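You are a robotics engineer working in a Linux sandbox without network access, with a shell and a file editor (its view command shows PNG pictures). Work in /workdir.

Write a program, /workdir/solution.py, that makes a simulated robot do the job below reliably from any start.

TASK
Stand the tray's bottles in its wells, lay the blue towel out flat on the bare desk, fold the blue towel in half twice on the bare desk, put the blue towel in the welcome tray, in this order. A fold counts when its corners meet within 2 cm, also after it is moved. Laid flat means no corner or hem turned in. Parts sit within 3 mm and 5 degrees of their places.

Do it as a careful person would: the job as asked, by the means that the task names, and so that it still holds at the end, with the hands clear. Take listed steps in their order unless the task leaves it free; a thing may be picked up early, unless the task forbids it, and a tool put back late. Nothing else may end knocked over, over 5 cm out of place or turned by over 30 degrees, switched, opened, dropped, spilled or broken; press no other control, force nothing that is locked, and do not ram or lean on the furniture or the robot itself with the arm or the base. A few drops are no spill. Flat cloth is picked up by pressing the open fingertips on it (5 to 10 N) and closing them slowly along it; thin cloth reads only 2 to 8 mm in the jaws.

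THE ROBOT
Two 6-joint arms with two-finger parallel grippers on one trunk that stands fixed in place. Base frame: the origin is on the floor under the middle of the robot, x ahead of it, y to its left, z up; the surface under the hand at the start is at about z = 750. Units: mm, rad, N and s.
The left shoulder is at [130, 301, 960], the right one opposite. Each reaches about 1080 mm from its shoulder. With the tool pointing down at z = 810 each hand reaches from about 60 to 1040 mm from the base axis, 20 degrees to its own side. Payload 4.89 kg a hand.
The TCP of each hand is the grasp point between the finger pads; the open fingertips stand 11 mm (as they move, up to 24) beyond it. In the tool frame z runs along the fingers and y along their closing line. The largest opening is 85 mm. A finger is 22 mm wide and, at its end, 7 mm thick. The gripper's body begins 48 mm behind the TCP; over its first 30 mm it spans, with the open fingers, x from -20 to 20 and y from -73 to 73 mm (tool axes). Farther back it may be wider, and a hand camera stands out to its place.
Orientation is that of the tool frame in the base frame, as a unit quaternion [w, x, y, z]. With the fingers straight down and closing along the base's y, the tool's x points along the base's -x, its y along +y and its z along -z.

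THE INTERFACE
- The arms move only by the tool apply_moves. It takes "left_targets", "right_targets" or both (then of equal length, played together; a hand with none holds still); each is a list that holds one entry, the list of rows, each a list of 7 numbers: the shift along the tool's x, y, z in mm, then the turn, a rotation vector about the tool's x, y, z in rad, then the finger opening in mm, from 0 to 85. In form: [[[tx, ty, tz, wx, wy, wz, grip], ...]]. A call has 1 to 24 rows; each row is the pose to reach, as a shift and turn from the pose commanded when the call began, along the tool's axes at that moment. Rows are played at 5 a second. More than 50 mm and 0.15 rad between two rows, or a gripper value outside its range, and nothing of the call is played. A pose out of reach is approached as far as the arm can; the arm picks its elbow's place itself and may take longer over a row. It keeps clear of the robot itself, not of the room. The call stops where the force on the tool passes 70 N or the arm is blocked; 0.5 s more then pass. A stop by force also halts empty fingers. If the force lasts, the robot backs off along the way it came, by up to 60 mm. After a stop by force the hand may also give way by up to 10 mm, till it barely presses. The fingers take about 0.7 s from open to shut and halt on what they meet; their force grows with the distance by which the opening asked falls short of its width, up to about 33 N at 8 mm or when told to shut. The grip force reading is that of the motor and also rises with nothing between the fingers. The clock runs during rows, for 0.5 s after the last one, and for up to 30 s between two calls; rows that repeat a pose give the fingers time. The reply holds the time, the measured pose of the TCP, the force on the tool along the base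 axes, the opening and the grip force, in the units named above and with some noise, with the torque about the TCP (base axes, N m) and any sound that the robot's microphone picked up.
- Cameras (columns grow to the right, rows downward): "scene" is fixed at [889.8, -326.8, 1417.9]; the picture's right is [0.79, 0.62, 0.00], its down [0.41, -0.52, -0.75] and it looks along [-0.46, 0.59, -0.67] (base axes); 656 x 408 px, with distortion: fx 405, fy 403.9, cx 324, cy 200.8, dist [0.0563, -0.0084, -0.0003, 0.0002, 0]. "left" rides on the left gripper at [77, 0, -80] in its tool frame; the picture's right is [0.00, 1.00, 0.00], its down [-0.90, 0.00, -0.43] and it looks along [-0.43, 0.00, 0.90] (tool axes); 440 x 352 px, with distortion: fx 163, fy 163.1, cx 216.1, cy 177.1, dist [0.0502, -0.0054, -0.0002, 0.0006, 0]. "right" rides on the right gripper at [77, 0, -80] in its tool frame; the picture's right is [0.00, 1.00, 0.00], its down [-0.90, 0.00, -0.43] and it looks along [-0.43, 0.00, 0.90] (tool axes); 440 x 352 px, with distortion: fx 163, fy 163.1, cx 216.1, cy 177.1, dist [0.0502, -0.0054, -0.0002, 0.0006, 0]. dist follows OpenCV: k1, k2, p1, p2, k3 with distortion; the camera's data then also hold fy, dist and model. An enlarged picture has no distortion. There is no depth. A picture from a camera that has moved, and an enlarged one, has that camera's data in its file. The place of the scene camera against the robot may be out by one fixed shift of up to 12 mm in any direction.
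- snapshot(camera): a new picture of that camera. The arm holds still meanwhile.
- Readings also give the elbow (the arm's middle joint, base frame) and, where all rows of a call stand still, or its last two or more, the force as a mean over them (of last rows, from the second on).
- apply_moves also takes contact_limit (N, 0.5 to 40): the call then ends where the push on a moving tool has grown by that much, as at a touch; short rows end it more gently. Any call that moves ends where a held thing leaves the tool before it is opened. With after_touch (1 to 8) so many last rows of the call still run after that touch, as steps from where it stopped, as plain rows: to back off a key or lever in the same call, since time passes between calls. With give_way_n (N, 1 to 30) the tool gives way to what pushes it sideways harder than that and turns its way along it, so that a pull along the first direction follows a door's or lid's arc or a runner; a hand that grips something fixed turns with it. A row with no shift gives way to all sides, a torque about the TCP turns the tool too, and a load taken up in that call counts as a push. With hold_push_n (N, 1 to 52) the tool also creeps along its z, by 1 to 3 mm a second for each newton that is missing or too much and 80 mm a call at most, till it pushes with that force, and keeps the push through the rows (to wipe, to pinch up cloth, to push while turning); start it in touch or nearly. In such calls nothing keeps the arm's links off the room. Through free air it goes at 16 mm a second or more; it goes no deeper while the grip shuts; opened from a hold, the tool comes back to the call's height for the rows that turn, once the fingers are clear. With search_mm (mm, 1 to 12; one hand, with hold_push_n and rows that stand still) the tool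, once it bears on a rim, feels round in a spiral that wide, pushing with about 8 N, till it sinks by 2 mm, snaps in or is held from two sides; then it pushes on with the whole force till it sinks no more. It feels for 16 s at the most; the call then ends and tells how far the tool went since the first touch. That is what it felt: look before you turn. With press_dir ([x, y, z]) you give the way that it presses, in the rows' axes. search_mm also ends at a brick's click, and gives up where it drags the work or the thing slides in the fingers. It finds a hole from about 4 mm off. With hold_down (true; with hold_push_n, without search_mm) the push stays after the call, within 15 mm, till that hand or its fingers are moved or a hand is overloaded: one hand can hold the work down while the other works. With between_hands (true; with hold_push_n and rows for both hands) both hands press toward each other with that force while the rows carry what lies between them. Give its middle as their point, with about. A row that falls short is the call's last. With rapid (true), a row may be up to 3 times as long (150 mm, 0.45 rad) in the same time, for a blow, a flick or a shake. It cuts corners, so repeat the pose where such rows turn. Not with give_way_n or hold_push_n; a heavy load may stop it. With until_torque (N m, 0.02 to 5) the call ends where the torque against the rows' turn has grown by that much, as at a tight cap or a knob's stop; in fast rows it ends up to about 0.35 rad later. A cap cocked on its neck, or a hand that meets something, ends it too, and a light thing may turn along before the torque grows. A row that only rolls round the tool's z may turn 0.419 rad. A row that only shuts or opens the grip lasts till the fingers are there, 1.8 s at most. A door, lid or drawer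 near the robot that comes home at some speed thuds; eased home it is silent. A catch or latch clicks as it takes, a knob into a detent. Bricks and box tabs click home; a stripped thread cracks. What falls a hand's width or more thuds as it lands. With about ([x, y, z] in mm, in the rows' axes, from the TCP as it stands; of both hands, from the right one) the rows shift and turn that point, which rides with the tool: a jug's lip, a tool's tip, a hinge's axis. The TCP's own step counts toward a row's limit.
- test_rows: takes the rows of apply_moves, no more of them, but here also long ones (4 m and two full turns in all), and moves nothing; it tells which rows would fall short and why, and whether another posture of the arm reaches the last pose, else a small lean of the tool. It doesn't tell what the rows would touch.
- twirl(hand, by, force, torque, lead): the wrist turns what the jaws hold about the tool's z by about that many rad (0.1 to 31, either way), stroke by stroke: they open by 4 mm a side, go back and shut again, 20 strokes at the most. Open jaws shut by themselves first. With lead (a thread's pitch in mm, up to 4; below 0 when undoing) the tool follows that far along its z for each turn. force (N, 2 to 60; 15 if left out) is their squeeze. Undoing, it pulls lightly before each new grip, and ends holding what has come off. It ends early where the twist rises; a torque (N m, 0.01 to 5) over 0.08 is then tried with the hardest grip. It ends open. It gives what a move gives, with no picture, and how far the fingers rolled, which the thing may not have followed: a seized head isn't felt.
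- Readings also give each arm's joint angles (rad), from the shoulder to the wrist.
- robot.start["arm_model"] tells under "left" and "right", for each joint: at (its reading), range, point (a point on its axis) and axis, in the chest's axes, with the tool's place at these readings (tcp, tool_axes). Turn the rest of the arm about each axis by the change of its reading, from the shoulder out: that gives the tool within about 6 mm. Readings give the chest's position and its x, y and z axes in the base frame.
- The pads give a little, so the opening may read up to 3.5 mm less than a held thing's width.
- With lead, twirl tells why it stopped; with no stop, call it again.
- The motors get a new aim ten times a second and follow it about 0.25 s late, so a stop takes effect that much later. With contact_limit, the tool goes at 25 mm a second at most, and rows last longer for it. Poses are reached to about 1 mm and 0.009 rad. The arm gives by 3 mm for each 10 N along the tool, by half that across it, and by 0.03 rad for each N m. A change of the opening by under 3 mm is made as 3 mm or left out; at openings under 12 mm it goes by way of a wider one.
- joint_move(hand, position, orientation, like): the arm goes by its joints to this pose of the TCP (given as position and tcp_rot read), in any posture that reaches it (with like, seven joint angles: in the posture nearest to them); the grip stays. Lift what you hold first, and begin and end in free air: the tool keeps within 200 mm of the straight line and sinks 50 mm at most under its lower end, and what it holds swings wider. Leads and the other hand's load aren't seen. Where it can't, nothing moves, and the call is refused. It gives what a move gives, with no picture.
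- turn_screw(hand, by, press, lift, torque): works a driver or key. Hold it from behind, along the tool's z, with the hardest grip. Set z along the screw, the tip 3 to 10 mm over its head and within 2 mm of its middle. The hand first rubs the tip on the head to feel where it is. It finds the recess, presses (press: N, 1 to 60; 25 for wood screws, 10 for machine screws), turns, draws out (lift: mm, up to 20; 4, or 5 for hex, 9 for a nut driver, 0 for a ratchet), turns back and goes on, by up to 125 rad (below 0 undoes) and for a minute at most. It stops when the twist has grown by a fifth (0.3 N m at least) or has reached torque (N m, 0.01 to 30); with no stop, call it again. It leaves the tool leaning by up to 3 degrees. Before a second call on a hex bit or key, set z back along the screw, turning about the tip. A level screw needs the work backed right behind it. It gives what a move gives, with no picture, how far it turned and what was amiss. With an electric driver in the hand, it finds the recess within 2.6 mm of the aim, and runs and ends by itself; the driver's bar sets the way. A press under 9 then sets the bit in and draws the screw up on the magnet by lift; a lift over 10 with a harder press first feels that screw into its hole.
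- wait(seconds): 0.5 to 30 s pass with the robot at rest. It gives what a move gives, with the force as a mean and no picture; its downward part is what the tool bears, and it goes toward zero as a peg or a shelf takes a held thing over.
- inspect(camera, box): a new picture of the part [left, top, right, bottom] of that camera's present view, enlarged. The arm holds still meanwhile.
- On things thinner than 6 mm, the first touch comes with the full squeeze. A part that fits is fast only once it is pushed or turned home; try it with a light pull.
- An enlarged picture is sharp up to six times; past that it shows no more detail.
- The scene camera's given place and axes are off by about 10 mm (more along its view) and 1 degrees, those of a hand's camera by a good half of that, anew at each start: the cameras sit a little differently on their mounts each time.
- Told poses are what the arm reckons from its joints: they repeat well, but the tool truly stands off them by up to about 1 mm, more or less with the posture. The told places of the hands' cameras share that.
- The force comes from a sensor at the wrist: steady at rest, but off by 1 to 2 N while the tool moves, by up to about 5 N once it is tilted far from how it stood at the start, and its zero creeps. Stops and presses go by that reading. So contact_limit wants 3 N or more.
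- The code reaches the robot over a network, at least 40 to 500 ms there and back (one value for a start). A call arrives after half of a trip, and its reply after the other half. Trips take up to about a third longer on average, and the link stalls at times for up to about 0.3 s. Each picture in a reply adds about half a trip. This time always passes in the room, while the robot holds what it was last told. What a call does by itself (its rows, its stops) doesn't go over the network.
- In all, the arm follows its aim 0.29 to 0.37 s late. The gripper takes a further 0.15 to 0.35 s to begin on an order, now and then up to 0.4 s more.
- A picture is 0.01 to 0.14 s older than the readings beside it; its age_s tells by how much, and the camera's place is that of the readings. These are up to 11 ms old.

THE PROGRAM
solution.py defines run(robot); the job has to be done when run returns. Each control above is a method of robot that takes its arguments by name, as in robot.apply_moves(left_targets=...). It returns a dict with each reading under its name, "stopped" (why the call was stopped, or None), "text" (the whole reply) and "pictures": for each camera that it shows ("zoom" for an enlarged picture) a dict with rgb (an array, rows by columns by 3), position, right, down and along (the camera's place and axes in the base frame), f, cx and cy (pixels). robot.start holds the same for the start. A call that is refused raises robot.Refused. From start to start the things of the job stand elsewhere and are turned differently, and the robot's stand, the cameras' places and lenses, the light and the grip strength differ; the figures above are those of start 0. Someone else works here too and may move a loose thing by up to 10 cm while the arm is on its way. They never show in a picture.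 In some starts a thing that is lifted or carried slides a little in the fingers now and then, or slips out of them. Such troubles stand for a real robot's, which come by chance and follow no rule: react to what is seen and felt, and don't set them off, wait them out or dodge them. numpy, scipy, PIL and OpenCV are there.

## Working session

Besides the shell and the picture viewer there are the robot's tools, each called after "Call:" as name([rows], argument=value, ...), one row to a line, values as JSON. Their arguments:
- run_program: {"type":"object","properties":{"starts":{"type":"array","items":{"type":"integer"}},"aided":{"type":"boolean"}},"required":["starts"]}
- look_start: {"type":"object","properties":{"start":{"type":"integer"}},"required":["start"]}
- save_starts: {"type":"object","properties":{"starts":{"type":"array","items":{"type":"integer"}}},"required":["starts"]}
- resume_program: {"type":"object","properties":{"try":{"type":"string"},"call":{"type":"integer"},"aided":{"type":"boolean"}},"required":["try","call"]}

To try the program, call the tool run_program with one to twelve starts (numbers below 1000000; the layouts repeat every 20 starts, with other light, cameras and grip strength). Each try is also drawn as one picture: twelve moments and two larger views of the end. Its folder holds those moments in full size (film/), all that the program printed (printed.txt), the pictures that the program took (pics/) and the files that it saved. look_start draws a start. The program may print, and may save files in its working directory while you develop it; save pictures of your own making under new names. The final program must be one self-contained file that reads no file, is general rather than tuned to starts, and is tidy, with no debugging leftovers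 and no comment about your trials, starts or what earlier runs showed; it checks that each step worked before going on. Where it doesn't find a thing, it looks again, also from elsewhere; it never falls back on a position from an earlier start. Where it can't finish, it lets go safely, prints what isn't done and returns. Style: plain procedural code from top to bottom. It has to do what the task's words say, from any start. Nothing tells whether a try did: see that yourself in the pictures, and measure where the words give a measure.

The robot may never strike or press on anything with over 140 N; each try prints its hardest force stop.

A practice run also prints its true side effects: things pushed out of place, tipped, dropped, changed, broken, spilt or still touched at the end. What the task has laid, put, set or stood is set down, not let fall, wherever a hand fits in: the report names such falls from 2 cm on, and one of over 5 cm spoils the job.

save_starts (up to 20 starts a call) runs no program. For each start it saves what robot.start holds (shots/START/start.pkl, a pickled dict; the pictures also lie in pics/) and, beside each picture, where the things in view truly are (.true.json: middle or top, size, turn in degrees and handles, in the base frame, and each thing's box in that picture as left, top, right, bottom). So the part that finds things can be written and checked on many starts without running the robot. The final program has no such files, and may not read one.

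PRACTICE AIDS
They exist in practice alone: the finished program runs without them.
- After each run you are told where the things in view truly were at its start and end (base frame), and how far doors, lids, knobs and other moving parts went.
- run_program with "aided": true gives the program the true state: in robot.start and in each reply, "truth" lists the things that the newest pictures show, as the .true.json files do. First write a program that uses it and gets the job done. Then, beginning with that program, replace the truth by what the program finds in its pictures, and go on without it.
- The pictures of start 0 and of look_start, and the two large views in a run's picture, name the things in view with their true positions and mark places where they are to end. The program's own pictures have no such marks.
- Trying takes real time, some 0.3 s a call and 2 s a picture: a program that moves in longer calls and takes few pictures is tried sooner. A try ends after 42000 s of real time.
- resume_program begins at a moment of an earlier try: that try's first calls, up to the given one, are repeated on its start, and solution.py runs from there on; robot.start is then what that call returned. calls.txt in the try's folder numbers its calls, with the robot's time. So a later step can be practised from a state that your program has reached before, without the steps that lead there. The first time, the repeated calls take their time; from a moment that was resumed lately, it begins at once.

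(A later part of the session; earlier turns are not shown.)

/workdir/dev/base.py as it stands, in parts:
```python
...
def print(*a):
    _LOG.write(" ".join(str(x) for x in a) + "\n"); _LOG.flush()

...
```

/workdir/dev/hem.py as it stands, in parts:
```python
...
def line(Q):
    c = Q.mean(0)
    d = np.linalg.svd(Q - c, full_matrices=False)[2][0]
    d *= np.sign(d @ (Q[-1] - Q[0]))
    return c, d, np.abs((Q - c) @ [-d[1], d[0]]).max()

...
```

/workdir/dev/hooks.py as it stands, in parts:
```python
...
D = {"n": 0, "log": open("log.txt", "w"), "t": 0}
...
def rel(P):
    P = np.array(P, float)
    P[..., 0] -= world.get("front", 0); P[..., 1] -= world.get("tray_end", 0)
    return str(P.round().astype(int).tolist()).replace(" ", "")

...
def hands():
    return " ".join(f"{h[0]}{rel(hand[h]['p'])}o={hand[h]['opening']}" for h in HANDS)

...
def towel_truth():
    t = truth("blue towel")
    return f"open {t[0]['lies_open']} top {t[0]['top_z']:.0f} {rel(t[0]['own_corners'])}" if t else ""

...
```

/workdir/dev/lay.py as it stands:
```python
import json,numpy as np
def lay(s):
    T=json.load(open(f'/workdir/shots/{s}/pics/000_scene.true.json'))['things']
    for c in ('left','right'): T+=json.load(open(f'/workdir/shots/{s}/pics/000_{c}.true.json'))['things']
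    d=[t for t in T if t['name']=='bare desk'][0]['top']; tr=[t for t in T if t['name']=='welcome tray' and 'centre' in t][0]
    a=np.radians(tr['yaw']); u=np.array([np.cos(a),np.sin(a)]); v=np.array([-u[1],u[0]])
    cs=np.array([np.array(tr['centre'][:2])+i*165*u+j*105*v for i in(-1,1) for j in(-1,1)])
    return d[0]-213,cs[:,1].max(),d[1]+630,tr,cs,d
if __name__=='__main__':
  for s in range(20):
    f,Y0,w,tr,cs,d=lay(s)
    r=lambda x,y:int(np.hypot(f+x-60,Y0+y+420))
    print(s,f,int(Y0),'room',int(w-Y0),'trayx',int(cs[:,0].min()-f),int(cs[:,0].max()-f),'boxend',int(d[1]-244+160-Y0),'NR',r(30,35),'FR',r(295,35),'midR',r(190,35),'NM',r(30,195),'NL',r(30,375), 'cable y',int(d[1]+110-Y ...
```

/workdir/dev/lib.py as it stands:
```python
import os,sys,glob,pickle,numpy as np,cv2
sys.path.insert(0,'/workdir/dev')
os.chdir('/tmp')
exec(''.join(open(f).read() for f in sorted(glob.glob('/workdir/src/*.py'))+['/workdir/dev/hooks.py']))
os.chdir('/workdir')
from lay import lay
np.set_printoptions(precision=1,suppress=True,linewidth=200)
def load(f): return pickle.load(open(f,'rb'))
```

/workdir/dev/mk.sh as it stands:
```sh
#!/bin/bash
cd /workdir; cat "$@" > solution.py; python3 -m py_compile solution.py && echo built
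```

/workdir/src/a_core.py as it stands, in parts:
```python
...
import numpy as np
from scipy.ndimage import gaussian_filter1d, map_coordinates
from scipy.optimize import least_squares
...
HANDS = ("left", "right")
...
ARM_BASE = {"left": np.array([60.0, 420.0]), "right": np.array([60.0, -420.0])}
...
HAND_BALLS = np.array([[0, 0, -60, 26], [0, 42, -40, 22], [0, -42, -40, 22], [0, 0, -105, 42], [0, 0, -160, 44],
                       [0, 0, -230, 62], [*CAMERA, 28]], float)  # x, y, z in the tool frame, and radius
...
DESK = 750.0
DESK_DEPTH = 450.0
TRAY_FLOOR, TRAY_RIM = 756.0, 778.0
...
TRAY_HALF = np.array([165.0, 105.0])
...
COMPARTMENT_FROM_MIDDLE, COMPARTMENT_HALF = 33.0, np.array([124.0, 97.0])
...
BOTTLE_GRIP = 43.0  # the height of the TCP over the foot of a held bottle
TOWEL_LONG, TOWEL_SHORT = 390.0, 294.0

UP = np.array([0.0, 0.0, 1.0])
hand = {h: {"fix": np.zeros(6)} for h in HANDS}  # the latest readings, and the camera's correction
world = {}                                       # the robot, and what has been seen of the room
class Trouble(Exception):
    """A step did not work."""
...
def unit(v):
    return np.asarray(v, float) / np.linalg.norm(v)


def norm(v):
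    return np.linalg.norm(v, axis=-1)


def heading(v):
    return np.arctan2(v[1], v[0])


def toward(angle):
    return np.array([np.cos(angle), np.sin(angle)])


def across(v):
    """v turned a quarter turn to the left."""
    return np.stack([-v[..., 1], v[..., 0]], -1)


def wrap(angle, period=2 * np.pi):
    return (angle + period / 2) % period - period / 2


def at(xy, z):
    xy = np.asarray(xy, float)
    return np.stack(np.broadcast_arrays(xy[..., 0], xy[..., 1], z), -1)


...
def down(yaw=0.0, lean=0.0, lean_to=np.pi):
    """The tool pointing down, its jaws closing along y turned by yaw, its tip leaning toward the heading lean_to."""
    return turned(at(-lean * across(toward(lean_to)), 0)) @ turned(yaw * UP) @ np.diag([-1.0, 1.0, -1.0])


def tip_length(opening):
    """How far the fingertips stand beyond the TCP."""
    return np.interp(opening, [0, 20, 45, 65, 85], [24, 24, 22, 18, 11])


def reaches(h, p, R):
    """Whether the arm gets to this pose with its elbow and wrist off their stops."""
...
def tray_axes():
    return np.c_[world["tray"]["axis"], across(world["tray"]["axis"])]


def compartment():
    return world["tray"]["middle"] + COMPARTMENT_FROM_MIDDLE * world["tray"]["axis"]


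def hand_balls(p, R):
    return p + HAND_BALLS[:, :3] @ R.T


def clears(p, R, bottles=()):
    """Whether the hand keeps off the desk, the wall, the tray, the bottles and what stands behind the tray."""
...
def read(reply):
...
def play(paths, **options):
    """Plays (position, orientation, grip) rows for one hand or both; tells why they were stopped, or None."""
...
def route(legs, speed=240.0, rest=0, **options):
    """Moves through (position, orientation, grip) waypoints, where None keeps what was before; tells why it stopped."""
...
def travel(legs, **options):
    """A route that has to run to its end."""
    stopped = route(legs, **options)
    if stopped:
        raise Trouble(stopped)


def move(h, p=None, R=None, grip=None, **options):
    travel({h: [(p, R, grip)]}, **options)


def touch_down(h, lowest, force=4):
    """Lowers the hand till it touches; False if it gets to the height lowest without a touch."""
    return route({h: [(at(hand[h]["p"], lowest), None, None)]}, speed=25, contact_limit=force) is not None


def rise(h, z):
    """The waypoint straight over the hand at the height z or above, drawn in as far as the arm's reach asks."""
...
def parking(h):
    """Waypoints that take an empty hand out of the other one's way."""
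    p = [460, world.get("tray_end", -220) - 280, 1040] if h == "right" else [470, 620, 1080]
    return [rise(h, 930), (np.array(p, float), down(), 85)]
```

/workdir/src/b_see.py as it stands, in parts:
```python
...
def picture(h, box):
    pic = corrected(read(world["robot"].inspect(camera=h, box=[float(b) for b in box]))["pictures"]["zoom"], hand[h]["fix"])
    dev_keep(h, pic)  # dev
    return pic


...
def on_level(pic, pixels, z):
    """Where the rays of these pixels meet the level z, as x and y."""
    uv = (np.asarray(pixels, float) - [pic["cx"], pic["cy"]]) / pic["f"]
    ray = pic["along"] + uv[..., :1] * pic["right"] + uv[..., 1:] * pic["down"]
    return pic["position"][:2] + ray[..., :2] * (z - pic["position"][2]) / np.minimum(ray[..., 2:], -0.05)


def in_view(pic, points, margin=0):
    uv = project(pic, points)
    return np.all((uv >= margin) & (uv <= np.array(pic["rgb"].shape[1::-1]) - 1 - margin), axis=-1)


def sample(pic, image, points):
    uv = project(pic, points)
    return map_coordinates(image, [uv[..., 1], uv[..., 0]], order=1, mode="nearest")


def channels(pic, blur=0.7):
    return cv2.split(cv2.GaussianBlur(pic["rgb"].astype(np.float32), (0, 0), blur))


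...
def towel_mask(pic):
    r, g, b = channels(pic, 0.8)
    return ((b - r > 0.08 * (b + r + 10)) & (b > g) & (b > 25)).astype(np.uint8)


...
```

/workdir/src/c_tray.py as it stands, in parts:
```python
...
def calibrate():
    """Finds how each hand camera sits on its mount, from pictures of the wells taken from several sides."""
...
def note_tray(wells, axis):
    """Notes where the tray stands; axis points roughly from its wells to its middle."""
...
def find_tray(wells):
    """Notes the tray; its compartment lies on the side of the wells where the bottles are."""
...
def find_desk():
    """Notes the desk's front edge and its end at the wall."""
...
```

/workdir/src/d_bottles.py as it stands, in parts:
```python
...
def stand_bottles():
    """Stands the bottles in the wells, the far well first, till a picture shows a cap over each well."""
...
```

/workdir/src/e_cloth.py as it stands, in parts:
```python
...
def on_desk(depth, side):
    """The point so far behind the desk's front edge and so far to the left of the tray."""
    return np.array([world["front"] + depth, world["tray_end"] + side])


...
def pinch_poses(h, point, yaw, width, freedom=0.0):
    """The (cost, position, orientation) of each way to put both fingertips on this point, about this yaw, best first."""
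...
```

View /workdir/view/a.png

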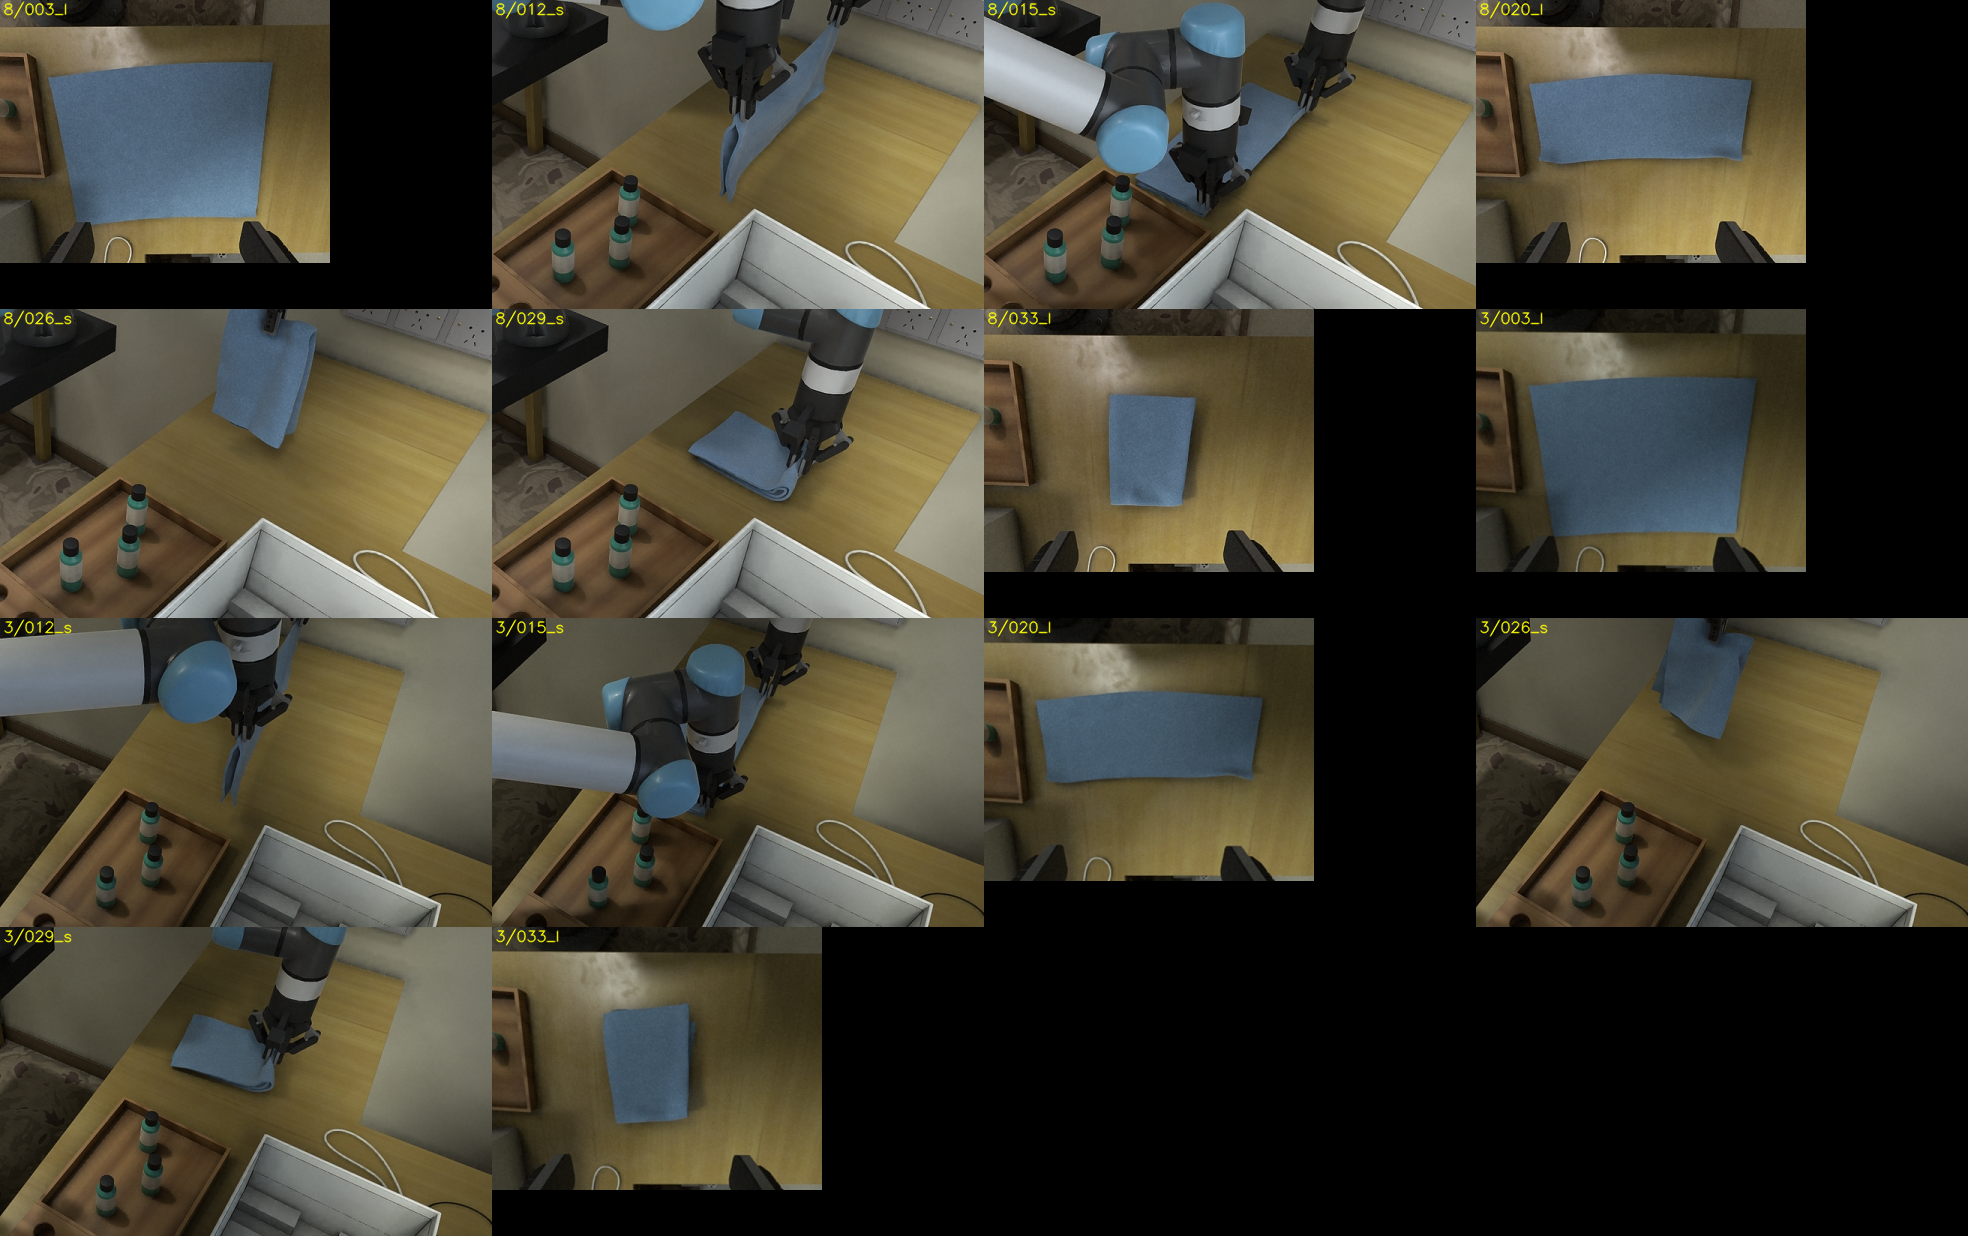

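```bash
cd /workdir; cat >> dev/lib.py <<'E'
def set_layout(s):
    f,Y0,w,tr,cs,d=lay(s)
    u = toward(np.radians(tr["yaw"])); v = across(u) * np.sign(across(u)[0])
    note_tray(np.array([tr["centre"][:2] + 132 * u + k * 63 * v for k in (-1, 0, 1)]), -u)
    world.update(front=d[0] - 225, wall=d[1] + 642, behind=(world["tray"]["high"][0] + 10, world["tray"]["high"][1] - 30))
E
python3 - <<'E'
exec(open('/workdir/dev/lib.py').read())
for s in (0,1,2,6,7,9,17,18,19):
    set_layout(s); out=[]
    for X in (50,165,185):
      for Y in (35,50,70,90):
        ps=pinch_poses('right',on_desk(X,Y),-np.pi/2,36)
        out.append(f"{ps[0][0]:.2f}" if ps else ' -- ')
      out.append('|')
    print(s,*out)
E
```

```text
0 0.00 0.00 0.00 0.00 | 0.15 0.15 0.30 0.30 | 0.15 0.15 0.30 0.30 |
1 0.00 0.15 0.15 0.30 | 0.30 0.30 0.45 0.45 | 0.30 0.30 0.45 0.45 |
2 0.00 0.00 0.00 0.15 | 0.30 0.30 0.30 0.45 | 0.30 0.30 0.45 0.60 |
6 0.15 0.15 0.30 0.30 | 0.45 0.45 0.60 0.75 | 0.45 0.60 0.60 0.75 |
7 0.00 0.00 0.15 0.15 | 0.30 0.30 0.45 0.45 | 0.30 0.45 0.45 0.60 |
9 0.00 0.00 0.00 0.15 | 0.30 0.30 0.45 0.45 | 0.30 0.45 0.45 0.60 |
17 0.00 0.15 0.15 0.30 | 0.30 0.30 0.45 0.60 |  --   --  0.45  --  |
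18 0.00 0.00 0.00 0.00 | 0.00 0.00 0.00 0.00 | 0.00 0.00 0.00 0.00 |
19 0.00 0.00 0.00 0.15 | 0.15 0.15 0.30 0.30 | 0.15 0.30 0.30 0.45 |
```

```bash
cd /workdir; python3 - <<'E'
s=open('src/a_core.py').read()
s=s.replace("TOWEL_LONG, TOWEL_SHORT = 390.0, 294.0","TOWEL_LONG, TOWEL_SHORT = 399.0, 295.0")
s=s.replace("from scipy.ndimage import gaussian_filter1d, map_coordinates","from scipy.ndimage import gaussian_filter1d, map_coordinates, maximum_filter1d")
open('src/a_core.py','w').write(s)
E
cat > src/e_cloth.py <<'E'


# ---------------------------------------------------------------- seeing the towel

def on_desk(depth, side):
    """The point so far behind the desk's front edge and so far to the left of the tray."""
    return np.array([world["front"] + depth, world["tray_end"] + side])


def area(outline):
    return cv2.contourArea(outline.astype(np.float32), True)


def towel_outline(pic, z):
    """The outline of the largest blue patch, anticlockwise on the level z with a point every 2 mm, or None."""
    r, _, b = channels(pic)
    near = cv2.dilate(towel_mask(pic), np.ones((5, 5)))
    blueness = cv2.resize(np.where(near, (b - r) / (b + r + 10), -0.2), None, fx=3, fy=3)
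    contours = cv2.findContours((blueness > 0.03).astype(np.uint8), cv2.RETR_EXTERNAL, cv2.CHAIN_APPROX_NONE)[0]
    largest = max(contours, key=cv2.contourArea, default=None)
    if largest is None or len(largest) < 200:
        return None
    points = gaussian_filter1d(on_level(pic, (largest[:, 0] - 1) / 3, z), 2, axis=0, mode="wrap")
    points = points if area(points) > 0 else points[::-1]
    way = np.r_[0, np.cumsum(norm(np.diff(points, axis=0)))]
    return np.stack([np.interp(np.arange(0, way[-1], 2.0), way, c) for c in points.T], -1)


def survey(middle=None, z=DESK + 4):
    """The outline of the whole towel, seen from above."""
    middle = on_desk(190, 220) if middle is None else middle
    for attempt in range(6):
        travel({"left": [rise("left", 880), (at(middle + [40, 0], min(1070 + 30 * attempt, 1150)), down(0, 0.15), 85)]}, rest=1)
        pic = picture("left", [85, 20, 355, 236])
        outline = towel_outline(pic, z)
        log("survey", None if outline is None else round(area(outline) / 1000), towel_truth())  # dev
        if outline is not None and in_view(pic, at(outline, z), 3).all():
            world["outline"] = outline
            return outline
        middle = on_desk(190, (0, 400)[attempt % 2]) if outline is None else np.clip(outline.mean(0), on_desk(40, -200), on_desk(300, 400))
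    raise Trouble("the towel was not found")


def still_there(h):
    """Whether this hand's camera shows bare ground all round the outline that was last seen, and no ground inside it."""
    pic = picture(h, [60, 100, 380, 351])
    outline = world["outline"]
    inward = across(np.roll(outline, -5, 0) - np.roll(outline, 5, 0)) / 20
    r, _, b = channels(pic)
    blue, ground = towel_mask(pic).astype(float), (r > 1.4 * b + 6).astype(float)
    near = norm(outline - hand[h]["p"][:2]) < 170
    wrong = [sample(pic, mask, points) * (near & in_view(pic, points))
             for mask, points in ((blue, at(outline - 12 * inward, DESK + 20)), (ground, at(outline + 12 * inward, DESK + 4)))]
    log("still", np.sum(wrong, axis=1).round())  # dev
    return np.sum(wrong[1]) < 15


def straight_fit(points):
    """A point on the line through these points, its direction, and how far they stray from it."""
    middle = points.mean(0)
    way = np.linalg.svd(points - middle, full_matrices=False)[2][0]
    return middle, way * np.sign(way @ (points[-1] - points[0])), np.abs((points - middle) @ across(way)).max()


def tip_at(outline, i):
    """The outline's tip at this index; a square, crisp one is likely to be one of the towel's own corners."""
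    a, way_in, stray_in = straight_fit(outline[np.arange(i - 22, i - 2) % len(outline)])
    b, way_out, stray_out = straight_fit(outline[np.arange(i + 3, i + 23) % len(outline)])
    tip = {"index": i, "point": outline[i], "square": False}
    if abs(way_in @ way_out) < 0.17 and max(stray_in, stray_out) < 1.5:
        meet = a + way_in * ((b - a) @ across(way_out)) / (way_in @ across(way_out))
        if norm(outline - meet).min() < 4:
            tip.update(point=meet, square=True)
    return tip


def tips(outline):
    before, after = outline - np.roll(outline, 8, 0), np.roll(outline, -8, 0) - outline
    bend = wrap(heading(after.T) - heading(before.T))
    return [tip_at(outline, i) for i in np.flatnonzero((bend > 0.7) & (bend == maximum_filter1d(bend, 17, mode="wrap")))]


def inward_at(outline, point):
    """The direction from this point of the outline into the cloth."""
    around = point + np.array(list(product(range(-40, 41, 4), repeat=2)))
    contour = outline.astype(np.float32)
    return unit(np.mean([p for p in around if norm(p - point) < 42 and cv2.pointPolygonTest(contour, tuple(p), False) > 0], 0) - point)


def as_rectangle(outline):
    """The outline's four outermost tips, anticlockwise with a long side first, and the lengths of the sides."""
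    box = cv2.boxPoints(cv2.minAreaRect(outline.astype(np.float32)))
    u, v = sorted((box[1] - box[0], box[2] - box[1]), key=norm, reverse=True)
    u = unit(u)
    corners = [tip_at(outline, np.argmax(outline @ (a * u + b * across(u)))) for a, b in ((-1, -1), (1, -1), (1, 1), (-1, 1))]
    points = np.array([corner["point"] for corner in corners])
    sides = norm(np.roll(points, -1, 0) - points)
    log("rect", sides.round(), [int(c["square"]) for c in corners], round(area(outline) / 1000, 1))  # dev
    return points, sides, all(corner["square"] for corner in corners)


def on_bare_desk(outline):
    tray = np.abs((outline - world["tray"]["middle"]) @ tray_axes()) - TRAY_HALF
    depths = outline[:, 0] - world["front"]
    return tray.max(1).min() > 2 and depths.min() > 8 and depths.max() < DESK_DEPTH - 12


def lies_flat(outline):
    """Whether the towel shows its full size and four crisp corners."""
    _, sides, square = as_rectangle(outline)
    return square and np.all(np.abs(sides - [TOWEL_LONG, TOWEL_SHORT] * 2) < 14) and area(outline) > 0.965 * TOWEL_LONG * TOWEL_SHORT


# ---------------------------------------------------------------- handling the towel

HOLD_YAW = {"left": np.pi / 2, "right": -np.pi / 2}  # the jaws close along x and the cameras face each other


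def room_for_fingers(point, R, width):
    """Whether both fingertips come down on the desk or on the floor of the tray's compartment."""
    ends = point + np.array(list(product((-11, 11), (-width / 2 - 7, width / 2 + 7)))) @ R[:2, :2].T
    off_tray = (np.abs((ends - world["tray"]["middle"]) @ tray_axes()) > TRAY_HALF + 3).any(1)
    in_compartment = (np.abs((ends - compartment()) @ tray_axes()) < COMPARTMENT_HALF - 3).all()
    return in_compartment or off_tray.all() and np.all(np.abs(ends[:, 0] - world["front"] - DESK_DEPTH / 2) < DESK_DEPTH / 2 + 4)


def pinch_poses(h, point, yaw, width, freedom=0.0):
    """The (cost, position, orientation) of each way to put both fingertips on this point, about this yaw, best first."""
    poses = []
    for twist in np.arange(-int(freedom / 0.26), int(freedom / 0.26) + 1) * 0.26:
        for lean in np.arange(-12, 13) * 0.07 if room_for_fingers(point, down(yaw + twist), width) else ():
            R = down(yaw + twist, lean, yaw + twist)
            p = at(point, DESK + 11 * abs(np.sin(lean))) - tip_length(width) * R[:, 2]
            if reaches(h, p, R) and reaches(h, p + 75 * UP, R) and clears(p, R):
                poses.append((abs(twist) + abs(lean), p, R))
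    return sorted(poses, key=lambda pose: pose[0])


def hands_apart(left, right):
    gaps = norm(hand_balls(*left)[:, None] - hand_balls(*right)) - HAND_BALLS[:, 3] - HAND_BALLS[:, 3:]
    return gaps.min() > 25


def pair_poses(a, b, width, freedom=0.0):
    """Poses for both hands that pinch these two points across the line between them, or None."""
    right, left = (a, b) if (b - a) @ toward(1.15) > 0 else (b, a)
    yaw = heading(left - right)
    rights, lefts = pinch_poses("right", right, yaw - np.pi, width, freedom), pinch_poses("left", left, yaw, width, freedom)
    for r, l in sorted(product(rights[:30], lefts[:30]), key=lambda pair: pair[0][0] + pair[1][0]):
        if hands_apart(l[1:], r[1:]):
            return {"left": l[1:], "right": r[1:]}
    return None


def hover(poses, width):
    """Brings the hands over their poses, and makes sure that the towel has not been moved meanwhile."""
    travel({h: [rise(h, 900), (p + 75 * UP, R, width)] for h, (p, R) in poses.items()}, rest=1)
    if not still_there("left"):
        raise Trouble("the towel is no longer where it was")


def pinch(poses, width, thickness=1.2):
    """Presses the open fingertips on the cloth and shuts them along it, wider if they catch less than this thickness."""
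    hover(poses, width)
    travel({h: [(p + 25 * UP, None, None)] for h, (p, R) in poses.items()})
    for h, (p, R) in poses.items():
        for opening in (width, width + 14):
            touch_down(h, p[2] - 10)
            rows = [(hand[h]["p"], R, grip) for grip in (opening, opening, *np.linspace(opening - 4, 0, 8), 0)]
            play({h: rows}, hold_push_n=7, press_dir=(-R[2]).tolist())
            move(h, hand[h]["p"] + 6 * UP)
            log("pinch", hands())  # dev
            if hand[h]["opening"] > thickness:
                break
            move(h, grip=width + 14, rest=3)
            move(h, p + 25 * UP + at(7 * unit(world["outline"].mean(0) - p[:2] + 1e-6), 0) * (thickness < 3))
        else:
            raise Trouble("the jaws did not catch the towel")


def hold_pose(h, p, yaw=None):
    """How a hand holds the towel at this point: upright, or leaning outward as far as its reach asks."""
    outward = unit(p[:2] - ARM_BASE[h])
    for lean in np.arange(0.15 * (h == "right"), 1.0, 0.05):
        R = down(HOLD_YAW[h] if yaw is None else yaw, lean, heading(outward))
        if reaches(h, p + at(12 * outward, 0), R):
            break
    return p, R, None


def check_held(hands):
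    if any(hand[h]["opening"] < 1.2 for h in hands):
        raise Trouble("the towel slipped out of the jaws")


def carry(paths, yaw=None, speed=120, rest=0):
    """Takes the held towel through these points."""
    travel({h: [hold_pose(h, p, yaw) for p in path] for h, path in paths.items()}, speed=speed, rest=rest)
    check_held(paths)


def lift(hands, z):
    travel({h: [rise(h, z)] for h in hands}, speed=130)
    check_held(hands)


def lay_down(ends, way, length, yaw=None, floor=DESK):
    """Brushes the hanging towel's foot over the floor and lowers the rest onto it, till the hands stand over these ends."""
    carry({h: [at(end - (length + 60) * way, floor + length + 10)] for h, end in ends.items()}, yaw, rest=3)
    carry({h: [at(end - way * part * (length + 60), floor + 42 + part * (length - 32)) for part in (0.6, 0.3, 0)] for h, end in ends.items()}, yaw)


def let_go(hands, width, way):
    travel({h: [(None, None, width)] for h in hands}, rest=3)
    travel({h: [(hand[h]["p"] + at(15 * way, 45), None, None)] for h in hands}, speed=80)
    if "right" in hands:
        travel({"right": parking("right")})


def put_towel_down():
    """Lowers the towel onto the desk if a hand has lifted it, and frees both hands."""
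    holding = [h for h in HANDS if hand[h]["grip"] == 0 and hand[h]["opening"] > 1.2 and hand[h]["p"][2] > 800]
    if holding:
        ends = {h: np.clip(hand[h]["p"][:2], on_desk(230, 60 if len(holding) > 1 or h == "right" else 200), on_desk(230, 450)) for h in holding}
        route({h: [rise(h, 1000 if h == "right" else 1100), hold_pose(h, at(end, 1000)), hold_pose(h, at(end, 800))] for h, end in ends.items()}, speed=120)
    route({h: [(None, None, 50)] for h in HANDS}, rest=3)
    route({h: [rise(h, 930)] for h in HANDS}, speed=120)
    route({"right": parking("right")})
E
cat > src/f_flat.py <<'E'


# ---------------------------------------------------------------- laying the towel flat

def edge_from(outline, tip, step, ends):
    """The far end of the fairly straight stretch of the outline that starts at this tip, and whether it is a square tip."""
    run = outline[(tip["index"] + step * np.arange(min(240, len(outline) // 2))) % len(outline)]
    for k in range(len(run) - 1, 95, -1):
        end = ends.get((tip["index"] + step * k) % len(outline))
        chord = run[k] - run[0]
        inward = step * (run[:k] - run[0]) @ across(unit(chord))
        if norm(chord) < TOWEL_LONG + 15:
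            if end and end["square"] and norm(chord) > 220 and inward.min() > -40 and inward.max() < 70:
                return end["point"], True
            if np.abs(inward).max() < 0.045 * norm(chord):
                return run[k], False
    return None, False


def holds(outline):
    """Pairs of points by which to hold the towel, the most promising first: whole hems, parts of hems, far tips."""
    found, all_tips = [], tips(outline)
    for tip, step in product([tip for tip in all_tips if tip["square"]], (1, -1)):
        end, whole = edge_from(outline, tip, step, {tip["index"]: tip for tip in all_tips})
        if end is not None:
            length, along = norm(end - tip["point"]), unit(end - tip["point"])
            inset, nearness = 24 * step * across(along), -(tip["point"] + end)[0] / 2 + world["front"]
            worth = 1000 + length + 250 * (length > TOWEL_SHORT + 20) + 120 * whole + nearness / 2
            found.append((worth, tip["point"] + inset + 15 * along, end + inset - 15 * along, 36, f"edge {whole} {length:.0f}"))
    for a, b in combinations([tip["point"] for tip in all_tips], 2):
        if norm(a - b) > 215:
            found.append((norm(a - b), a + 26 * inward_at(outline, a), b + 26 * inward_at(outline, b), 42, f"tips {norm(a - b):.0f}"))
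    return [hold[1:] for hold in sorted(found, key=lambda hold: -hold[0])]


def spread(poses, width):
    """Hangs the towel taut between the hands, lowers it before the desk's edge and draws it over the edge onto the desk."""
    pinch(poses, width)
    lift(HANDS, 900)
    right, left = hand["right"]["p"][:2], hand["left"]["p"][:2]
    span, angle = norm(left - right), heading(left - right)
    base = on_desk(90, 45)
    paths = {h: [] for h in HANDS}
    for part in (1 / 3, 2 / 3, 1):
        paths["right"].append(at(right + part * (base - right), 900 + 190 * part))
        paths["left"].append(paths["right"][-1] + at(span * toward(angle + part * (np.pi / 2 - angle)), 0))
    carry(paths, speed=150, rest=2)
    widest = min(base[1] + 430, world["wall"] - 90)
    if abs(span + 30 - TOWEL_LONG) > 6 and route({"left": [(at([base[0], widest], 1090), None, None)]}, speed=20, contact_limit=3):
        move("left", hand["left"]["p"] - [0, 4, 0], rest=2)
    log("taut", round(span), hands(), towel_truth())  # dev
    check_held(HANDS)
    sides = {h: hand[h]["p"][1] for h in HANDS}
    last = 280 if sides["left"] - sides["right"] > 300 else 310
    for stage in (((-33, 1090), (-33, 835)), ((last - 75, 825), (last, 790))):
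        carry({h: [np.array([world["front"] + depth, sides[h], z]) for depth, z in stage] for h in HANDS})
    let_go(HANDS, 40, toward(0))


def pinch_by_tip(outline, worth):
    """Pinches the towel with the left hand near the best point of its outline that the hand gets to."""
    for point in sorted(outline[::8], key=worth, reverse=True):
        inward = inward_at(outline, point)
        poses = pinch_poses("left", point + 28 * inward, wrap(heading(inward) - np.pi / 2 - 0.5, np.pi) + 0.5, 44, 0.8)
        if poses:
            return pinch({"left": poses[0][1:]}, 44)
    raise Trouble("the towel lies out of reach")


def bring_within_reach(outline, shake):
    """Drags the towel to the middle of the bare desk; or hangs it from one tip and lays it down there in a line."""
    shift = on_desk(150, 200) - outline.mean(0)
    log("shift", shift.round(), shake)  # dev
    if shake or not 25 < norm(shift) < 170:
        pinch_by_tip(outline, lambda point: norm(point - outline.mean(0)))
        lift(["left"], 1000)
        carry({"left": [at(hand["left"]["p"], 1220), at(on_desk(150, 70), 1220)]}, 0, rest=3)
        carry({"left": [at(on_desk(150, 70), 1130), at(on_desk(150, 220), 1030), at(on_desk(150, 430), 800)]}, 0)
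    else:
        pinch_by_tip(outline, lambda point: point @ shift)
        end = np.clip(hand["left"]["p"][:2] + shift, on_desk(30, 60), [world["front"] + 380, world["wall"] - 100])
        travel({"left": [(at(hand["left"]["p"], 795), None, None), (at(end, 790), None, None)]}, speed=100)
    let_go(["left"], 50, unit(shift))


def lay_out_flat():
    """Spreads the towel again and again till it lies flat, its long sides across the desk's depth; gives the first fold's poses."""
    best, stalls, shifted = 0, 0, False
    for _ in range(16):
        outline = survey()
        if lies_flat(outline) and on_bare_desk(outline):
            poses = midline_poses(outline)
            if poses:
                return poses
        stalls = 0 if area(outline) > 1.03 * best else stalls + 1
        best = max(best, area(outline))
        try:
            choices = holds(outline)
            log("holds", [c[3] for c in choices[:4]], "stalls", stalls)  # dev
            for a, b, width, kind in choices[max(stalls - 2, 0):][:4 if shifted else 1]:
                poses = pair_poses(a, b, width, 1.3)
                if poses:
                    log("spread", kind, rel([a, b]))  # dev
                    spread(poses, width)
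                    shifted = False
                    break
            else:
                bring_within_reach(outline, shifted or stalls > 4)
                best, shifted = best * (stalls <= 4), True
        except Trouble as trouble:
            log("trouble", trouble, hands())  # dev
            put_towel_down()
            best = 0
    raise Trouble("the towel does not lie flat")
E
cat > src/g_fold.py <<'E'


# ---------------------------------------------------------------- folding, and into the tray

def midline_poses(outline):
    """Poses that pinch the flat towel at the middles of its short sides, or None."""
    corners = as_rectangle(outline)[0]
    a, b = (corners[0] + corners[3]) / 2, (corners[1] + corners[2]) / 2
    along = unit(b - a)
    bias = [-3, 0]
    return pair_poses(a + 18 * along + bias, b - 18 * along + bias, 36) if abs(along[1]) > 0.9 else None


def first_fold(poses):
    """Lifts the towel by its midline, so that its halves hang together, and lays them down to one side."""
    pinch(poses, 36)
    span = norm(hand["left"]["p"][:2] - hand["right"]["p"][:2])
    lift(HANDS, DESK + 170)
    end = on_desk(235, 50)
    lay_down({"right": end, "left": end + [0, span]}, toward(0), 157)
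    let_go(HANDS, 36, toward(0))
    outline = survey()
    as_rectangle(outline)
    return outline


def second_fold(outline, way):
    """Lifts the strip by its middle and lays its halves down together, the fold leading along this way."""
    corners = as_rectangle(outline)[0]
    a, b = (corners[0] + corners[3]) / 2, (corners[1] + corners[2]) / 2
    along = unit(b - a) * np.sign((b - a) @ way)
    waist = outline[np.abs((outline - (a + b) / 2) @ along) < 60] @ across(along)
    middle = (a + b) / 2 - 4 * along
    middle += across(along) * (waist.mean() - middle @ across(along) + corners.mean(0) @ across(along) - middle @ across(along)) / 2
    poses = pinch_poses("left", middle, wrap(heading(along) - np.pi / 2, np.pi), 64)
    if not poses:
        raise Trouble("the folded towel lies out of reach")
    pinch({"left": poses[0][1:]}, 64, 6.5)
    lift(["left"], DESK + 215)
    lay_down({"left": on_desk(170, 250) + 90 * way}, way, 200, wrap(heading(way) - np.pi / 2, np.pi))
    let_go(["left"], 50, way)
    outline = survey(on_desk(170, 250), DESK + 10)
    as_rectangle(outline)
    return outline


def take_by_fold(outline, way, lean=0.87, width=44, depth=6):
    """Grips the folded towel's last fold from above and below, with the hand aslant."""
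    corners = as_rectangle(outline)[0]
    along = unit(corners[1] + corners[2] - corners[0] - corners[3])
    along *= np.sign(along @ way)
    offsets = outline - corners.mean(0)
    fold = corners.mean(0) + along * (offsets[np.abs(offsets @ across(along)) < 15] @ along).max()
    R = down(wrap(heading(along) - np.pi / 2, np.pi), lean, heading(-along))
    lower = R[:, 1] * -np.sign(R[2, 1])
    p = at(fold - depth * along, DESK + 1.5) - tip_length(width) * R[:, 2] - (width / 2 + 7) * lower
    start = p + at(30 * along, 0)
    if not (reaches("left", start + 75 * UP, R) and clears(p + 8 * UP, R)):
        raise Trouble("the folded towel lies out of reach")
    hover({"left": (start, R)}, width)
    move("left", start + 15 * UP)
    touch_down("left", start[2] - 6)
    move("left", hand["left"]["p"] + 2 * UP)
    move("left", hand["left"]["p"] + p - start, speed=40)
    move("left", grip=0, rest=2)
    log("fold gripped", hands(), towel_truth())  # dev
    check_held(["left"])


def lay_in_tray():
    way = -world["tray"]["axis"]
    yaw = wrap(heading(way) - np.pi / 2, np.pi)
    carry({"left": [at(hand["left"]["p"][:2] - 40 * way, 900), at(hand["left"]["p"][:2] - 90 * way, DESK + 310)]}, yaw)
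    end = compartment() + 88 * way
    carry({"left": [at(end - 260 * way, DESK + 310)]}, yaw)
    lay_down({"left": end}, way, 200, yaw, TRAY_FLOOR)
    let_go(["left"], 40, -way / 5)
    outline = survey(compartment(), TRAY_FLOOR + 10)
    corners = as_rectangle(outline)[0]
    log("in tray", ((corners - compartment()) @ tray_axes()).round().tolist())  # dev
E
cat > dev/r_all.py <<'E'

def run(robot):
    world["robot"] = robot
    read(robot.start)
    for h in HANDS:
        hand[h]["grip"] = 85
    try:
        travel({"left": parking("left")})
        find_tray(calibrate())
        travel({"right": parking("right")})
        find_desk()
        travel({"left": parking("left")})
        stand_bottles()
        travel({"right": parking("right")})
        log("=== flat", D["n"] - 1)
        poses = lay_out_flat()
        log("=== fold1", D["n"] - 1)
        outline = first_fold(poses)
        log("=== fold2", D["n"] - 1)
        way = np.array([0, -np.sign(world["tray"]["axis"][1])])
        outline = second_fold(outline, way)
        log("=== tray", D["n"] - 1)
        take_by_fold(outline, way)
        lay_in_tray()
        print("ok")
    except Trouble as trouble:
        print("trouble", trouble)
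        log("trouble", trouble, hands())
    log("end")
E
python3 - <<'E'
s=open('/workdir/dev/hooks.py').read()
s=s.replace('''    return f"open {t[0]['lies_open']} top {t[0]['top_z']:.0f} {rel(t[0]['own_corners'])}" if t else ""''','''    if not t: return ""
    c = np.array(t[0]['own_corners'])
    d = norm(c[:, None] - c)
    extra = f" SPREAD {d.max():.0f}" if d.max() < 80 else f" PAIRS {np.sort(d, 1)[:, 1].max():.0f}" if np.sort(d, 1)[:, 1].max() < 50 else ""
    return f"open {t[0]['lies_open']} top {t[0]['top_z']:.0f} {rel(c)}{extra}"''')
open('/workdir/dev/hooks.py','w').write(s)
E
cat > /tmp/t.py <<'E'
exec(open('/workdir/dev/lib.py').read())
import time
log=lambda *a:None
for s in (0,1,3,6,11,18):
  set_layout(s)
  for f in sorted(glob.glob(f'runs/008_start{s}/*.pkl')):
    if not any(k in f for k in ('heap','flat')): continue
    pic,T,_=load(f); t=[t for t in T if t['name']=='blue towel'][0]; oc=np.array(t['own_corners'])[:,:2]
    t0=time.time(); P=towel_outline(pic,754); H=holds(P)
    ok=[pair_poses(a,b,w,1.3) is not None for a,b,w,k in H[:2]]
    print(f[14:],t['lies_open'],lies_flat(P),[(k,[(int(norm(oc-p).argmin()),int(norm(oc-p).min())) for p in (a,b)]) for a,b,w,k in H[:2]],ok,round(time.time()-t0,1))
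E
python3 /tmp/t.py
```

```text
0/01_heap.pkl 0.29 False [('tips 279', [(1, 32), (3, 13)]), ('tips 247', [(2, 32), (3, 13)])] [True, True] 0.3
0/07_flat.pkl 0.6 False [('edge False 283', [(1, 19), (2, 29)]), ('tips 493', [(0, 30), (2, 18)])] [False, False] 0.3
0/09_flat.pkl 0.56 False [('edge False 272', [(2, 17), (1, 28)]), ('edge False 249', [(0, 21), (3, 17)])] [False, False] 0.2
0/11_flat.pkl 0.53 False [('edge False 282', [(1, 17), (2, 32)]), ('edge False 261', [(3, 22), (0, 18)])] [False, True] 0.2
1/01_heap.pkl 0.3 False [('tips 292', [(1, 39), (3, 10)]), ('tips 275', [(2, 8), (3, 10)])] [False, True] 0.2
3/01_heap.pkl 0.3 False [('tips 296', [(1, 29), (3, 21)]), ('tips 268', [(2, 24), (3, 21)])] [True, True] 0.2
3/13_flat.pkl 0.52 False [('edge True 403', [(2, 22), (3, 24)]), ('edge True 403', [(3, 24), (2, 22)])] [True, True] 0.3
3/15_flat.pkl 0.99 True [('edge False 403', [(0, 24), (1, 36)]), ('edge False 403', [(1, 23), (0, 38)])] [True, True] 0.3
6/01_heap.pkl 0.29 False [('tips 276', [(1, 27), (3, 22)]), ('tips 252', [(2, 26), (3, 22)])] [False, False] 0.2
6/07_flat.pkl 0.47 False [('edge False 223', [(0, 46), (3, 102)]), ('tips 377', [(2, 36), (0, 37)])] [False, False] 0.2
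11/01_heap.pkl 0.31 False [('tips 293', [(1, 26), (3, 17)]), ('tips 246', [(2, 39), (3, 17)])] [True, True] 0.3
11/07_flat.pkl 0.59 False [('edge False 245', [(0, 32), (2, 32)]), ('edge False 268', [(0, 31), (3, 18)])] [True, True] 0.3
11/09_flat.pkl 0.29 False [('tips 294', [(0, 27), (3, 61)]), ('tips 287', [(3, 61), (0, 40)])] [True, True] 0.3
18/01_heap.pkl 0.28 False [('tips 281', [(1, 26), (3, 23)]), ('tips 253', [(2, 29), (3, 23)])] [True, True] 0.3
18/13_flat.pkl 0.42 False [('edge False 319', [(3, 11), (2, 46)]), ('edge False 251', [(3, 22), (0, 36)])] [True, True] 0.2
```

```bash
cd /workdir; cat > /tmp/t.py <<'E'
exec(open('/workdir/dev/lib.py').read())
for s in (0,1,3,4,6,8,11,13,15,18):
    pic,T,_=load(f'runs/008_start{s}/01_heap.pkl'); t=[t for t in T if t['name']=='blue towel'][0]; oc=np.array(t['own_corners'])[:,:2]
    P=towel_outline(pic,754); out=[]
    for tip in tips(P):
        i=tip['index']; d=norm(oc-tip['point'])
        a,wi,si=straight_fit(P[np.arange(i-14,i-1)%len(P)]); b,wo,so=straight_fit(P[np.arange(i+2,i+15)%len(P)])
        meet=a+wi*((b-a)@across(wo))/(wi@across(wo))
        if norm(tip['point']-P.mean(0))>95: out.append(f"c{d.argmin()}@{d.min():.0f} a{180-np.degrees(np.arccos(wi@wo)):.0f} s{max(si,so):.1f} b{norm(P-meet).min():.1f}{'S' if tip['square'] else ''}")
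    print(s,' | '.join(out))
E
python3 /tmp/t.py
```

```text
0 c2@12 a86 s1.2 b3.0 | c1@35 a80 s0.5 b3.1 | c0@68 a107 s1.2 b3.5 | c3@36 a90 s0.8 b3.3
1 c2@94 a105 s3.9 b0.5 | c2@29 a79 s0.1 b2.2 | c1@49 a83 s0.7 b2.7 | c0@73 a126 s1.5 b1.1 | c3@29 a90 s0.8 b3.4
3 c2@118 a136 s3.0 b0.7 | c2@3 a50 s1.1 b6.4 | c1@46 a100 s1.2 b2.9 | c0@79 a129 s1.8 b0.9 | c3@43 a95 s0.2 b2.2S
4 c2@3 a121 s3.7 b0.4 | c1@48 a89 s1.0 b3.6 | c3@24 a86 s0.8 b3.2
6 c2@1 a100 s2.1 b1.0 | c1@41 a85 s1.3 b4.5 | c3@25 a89 s0.7 b2.6S
8 c2@134 a110 s2.4 b1.8 | c2@6 a73 s1.0 b1.7 | c1@38 a103 s1.4 b2.1 | c0@74 a102 s1.2 b4.0 | c3@33 a88 s0.9 b3.6
11 c2@18 a51 s0.4 b2.8 | c2@24 a119 s2.0 b1.1 | c1@43 a99 s1.4 b2.4 | c1@76 a124 s2.2 b1.2 | c3@34 a94 s0.6 b2.1S
13 c2@7 a121 s2.6 b0.8 | c1@37 a102 s1.4 b2.8 | c0@80 a113 s1.1 b3.3 | c3@41 a92 s0.9 b3.5
15 c2@133 a104 s2.5 b1.8 | c2@12 a109 s3.5 b0.9 | c1@50 a98 s1.7 b4.3 | c0@79 a111 s1.2 b3.5 | c3@32 a93 s0.6 b3.3
18 c2@3 a120 s3.8 b0.3 | c1@41 a90 s1.1 b3.6 | c3@30 a86 s0.8 b3.1
```

```bash
cd /workdir; python3 - <<'E'
s=open('src/f_flat.py').read()
a=s.index('def edge_from'); b=s.index('def spread')
s=s[:a]+'''def edge_from(outline, tip, step, squares):
    """The far end of the fairly straight stretch of the outline that starts at this tip, and whether it is a square tip."""
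    indices = (tip["index"] + step * np.arange(min(240, len(outline) // 2))) % len(outline)
    run, farthest = outline[indices] - outline[indices[0]], None
    for k in np.flatnonzero((norm(run) > 195) & (norm(run) < TOWEL_LONG + 15)):
        inward = step * run[:k] @ across(unit(run[k]))
        if indices[k] in squares and norm(run[k]) > 220 and inward.min() > -40 and inward.max() < 70:
            return squares[indices[k]], True
        if np.abs(inward).max() < 0.04 * norm(run[k]):
            farthest = outline[indices[k]]
    return farthest, False


def holds(outline):
    """Pairs of points by which to hold the towel, the most promising first: whole hems, parts of hems, far tips."""
    found, all_tips = [], tips(outline)
    squares = {tip["index"]: tip["point"] for tip in all_tips if tip["square"]}
    for tip, step in product([tip for tip in all_tips if tip["square"]], (1, -1)):
        a, (b, whole) = tip["point"], edge_from(outline, tip, step, squares)
        if b is not None and not (whole and step < 0) and area(outline) > 0.36 * TOWEL_LONG * TOWEL_SHORT:
            length, along = norm(b - a), unit(b - a)
            inset = 24 * step * across(along)
            worth = 2000 + length + 250 * (length > TOWEL_SHORT + 20) + 120 * whole - (a + b)[0] / 4
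            found.append((worth, a + inset + 15 * along, b + inset - 15 * along, 36, f"edge {whole} {length:.0f}"))
    for a, b in combinations([tip["point"] for tip in all_tips], 2):
        if 215 < norm(a - b) < 460:
            worth = norm(a - b) - 0.7 * (a + b)[0]
            found.append((worth, a + 26 * inward_at(outline, a), b + 26 * inward_at(outline, b), 42, f"tips {norm(a - b):.0f}"))
    return [hold[1:] for hold in sorted(found, key=lambda hold: -hold[0])]


'''+s[b:]
open('src/f_flat.py','w').write(s)
E
dev/mk.sh src/*.py dev/hooks.py dev/r_all.py
```

```text
built
```

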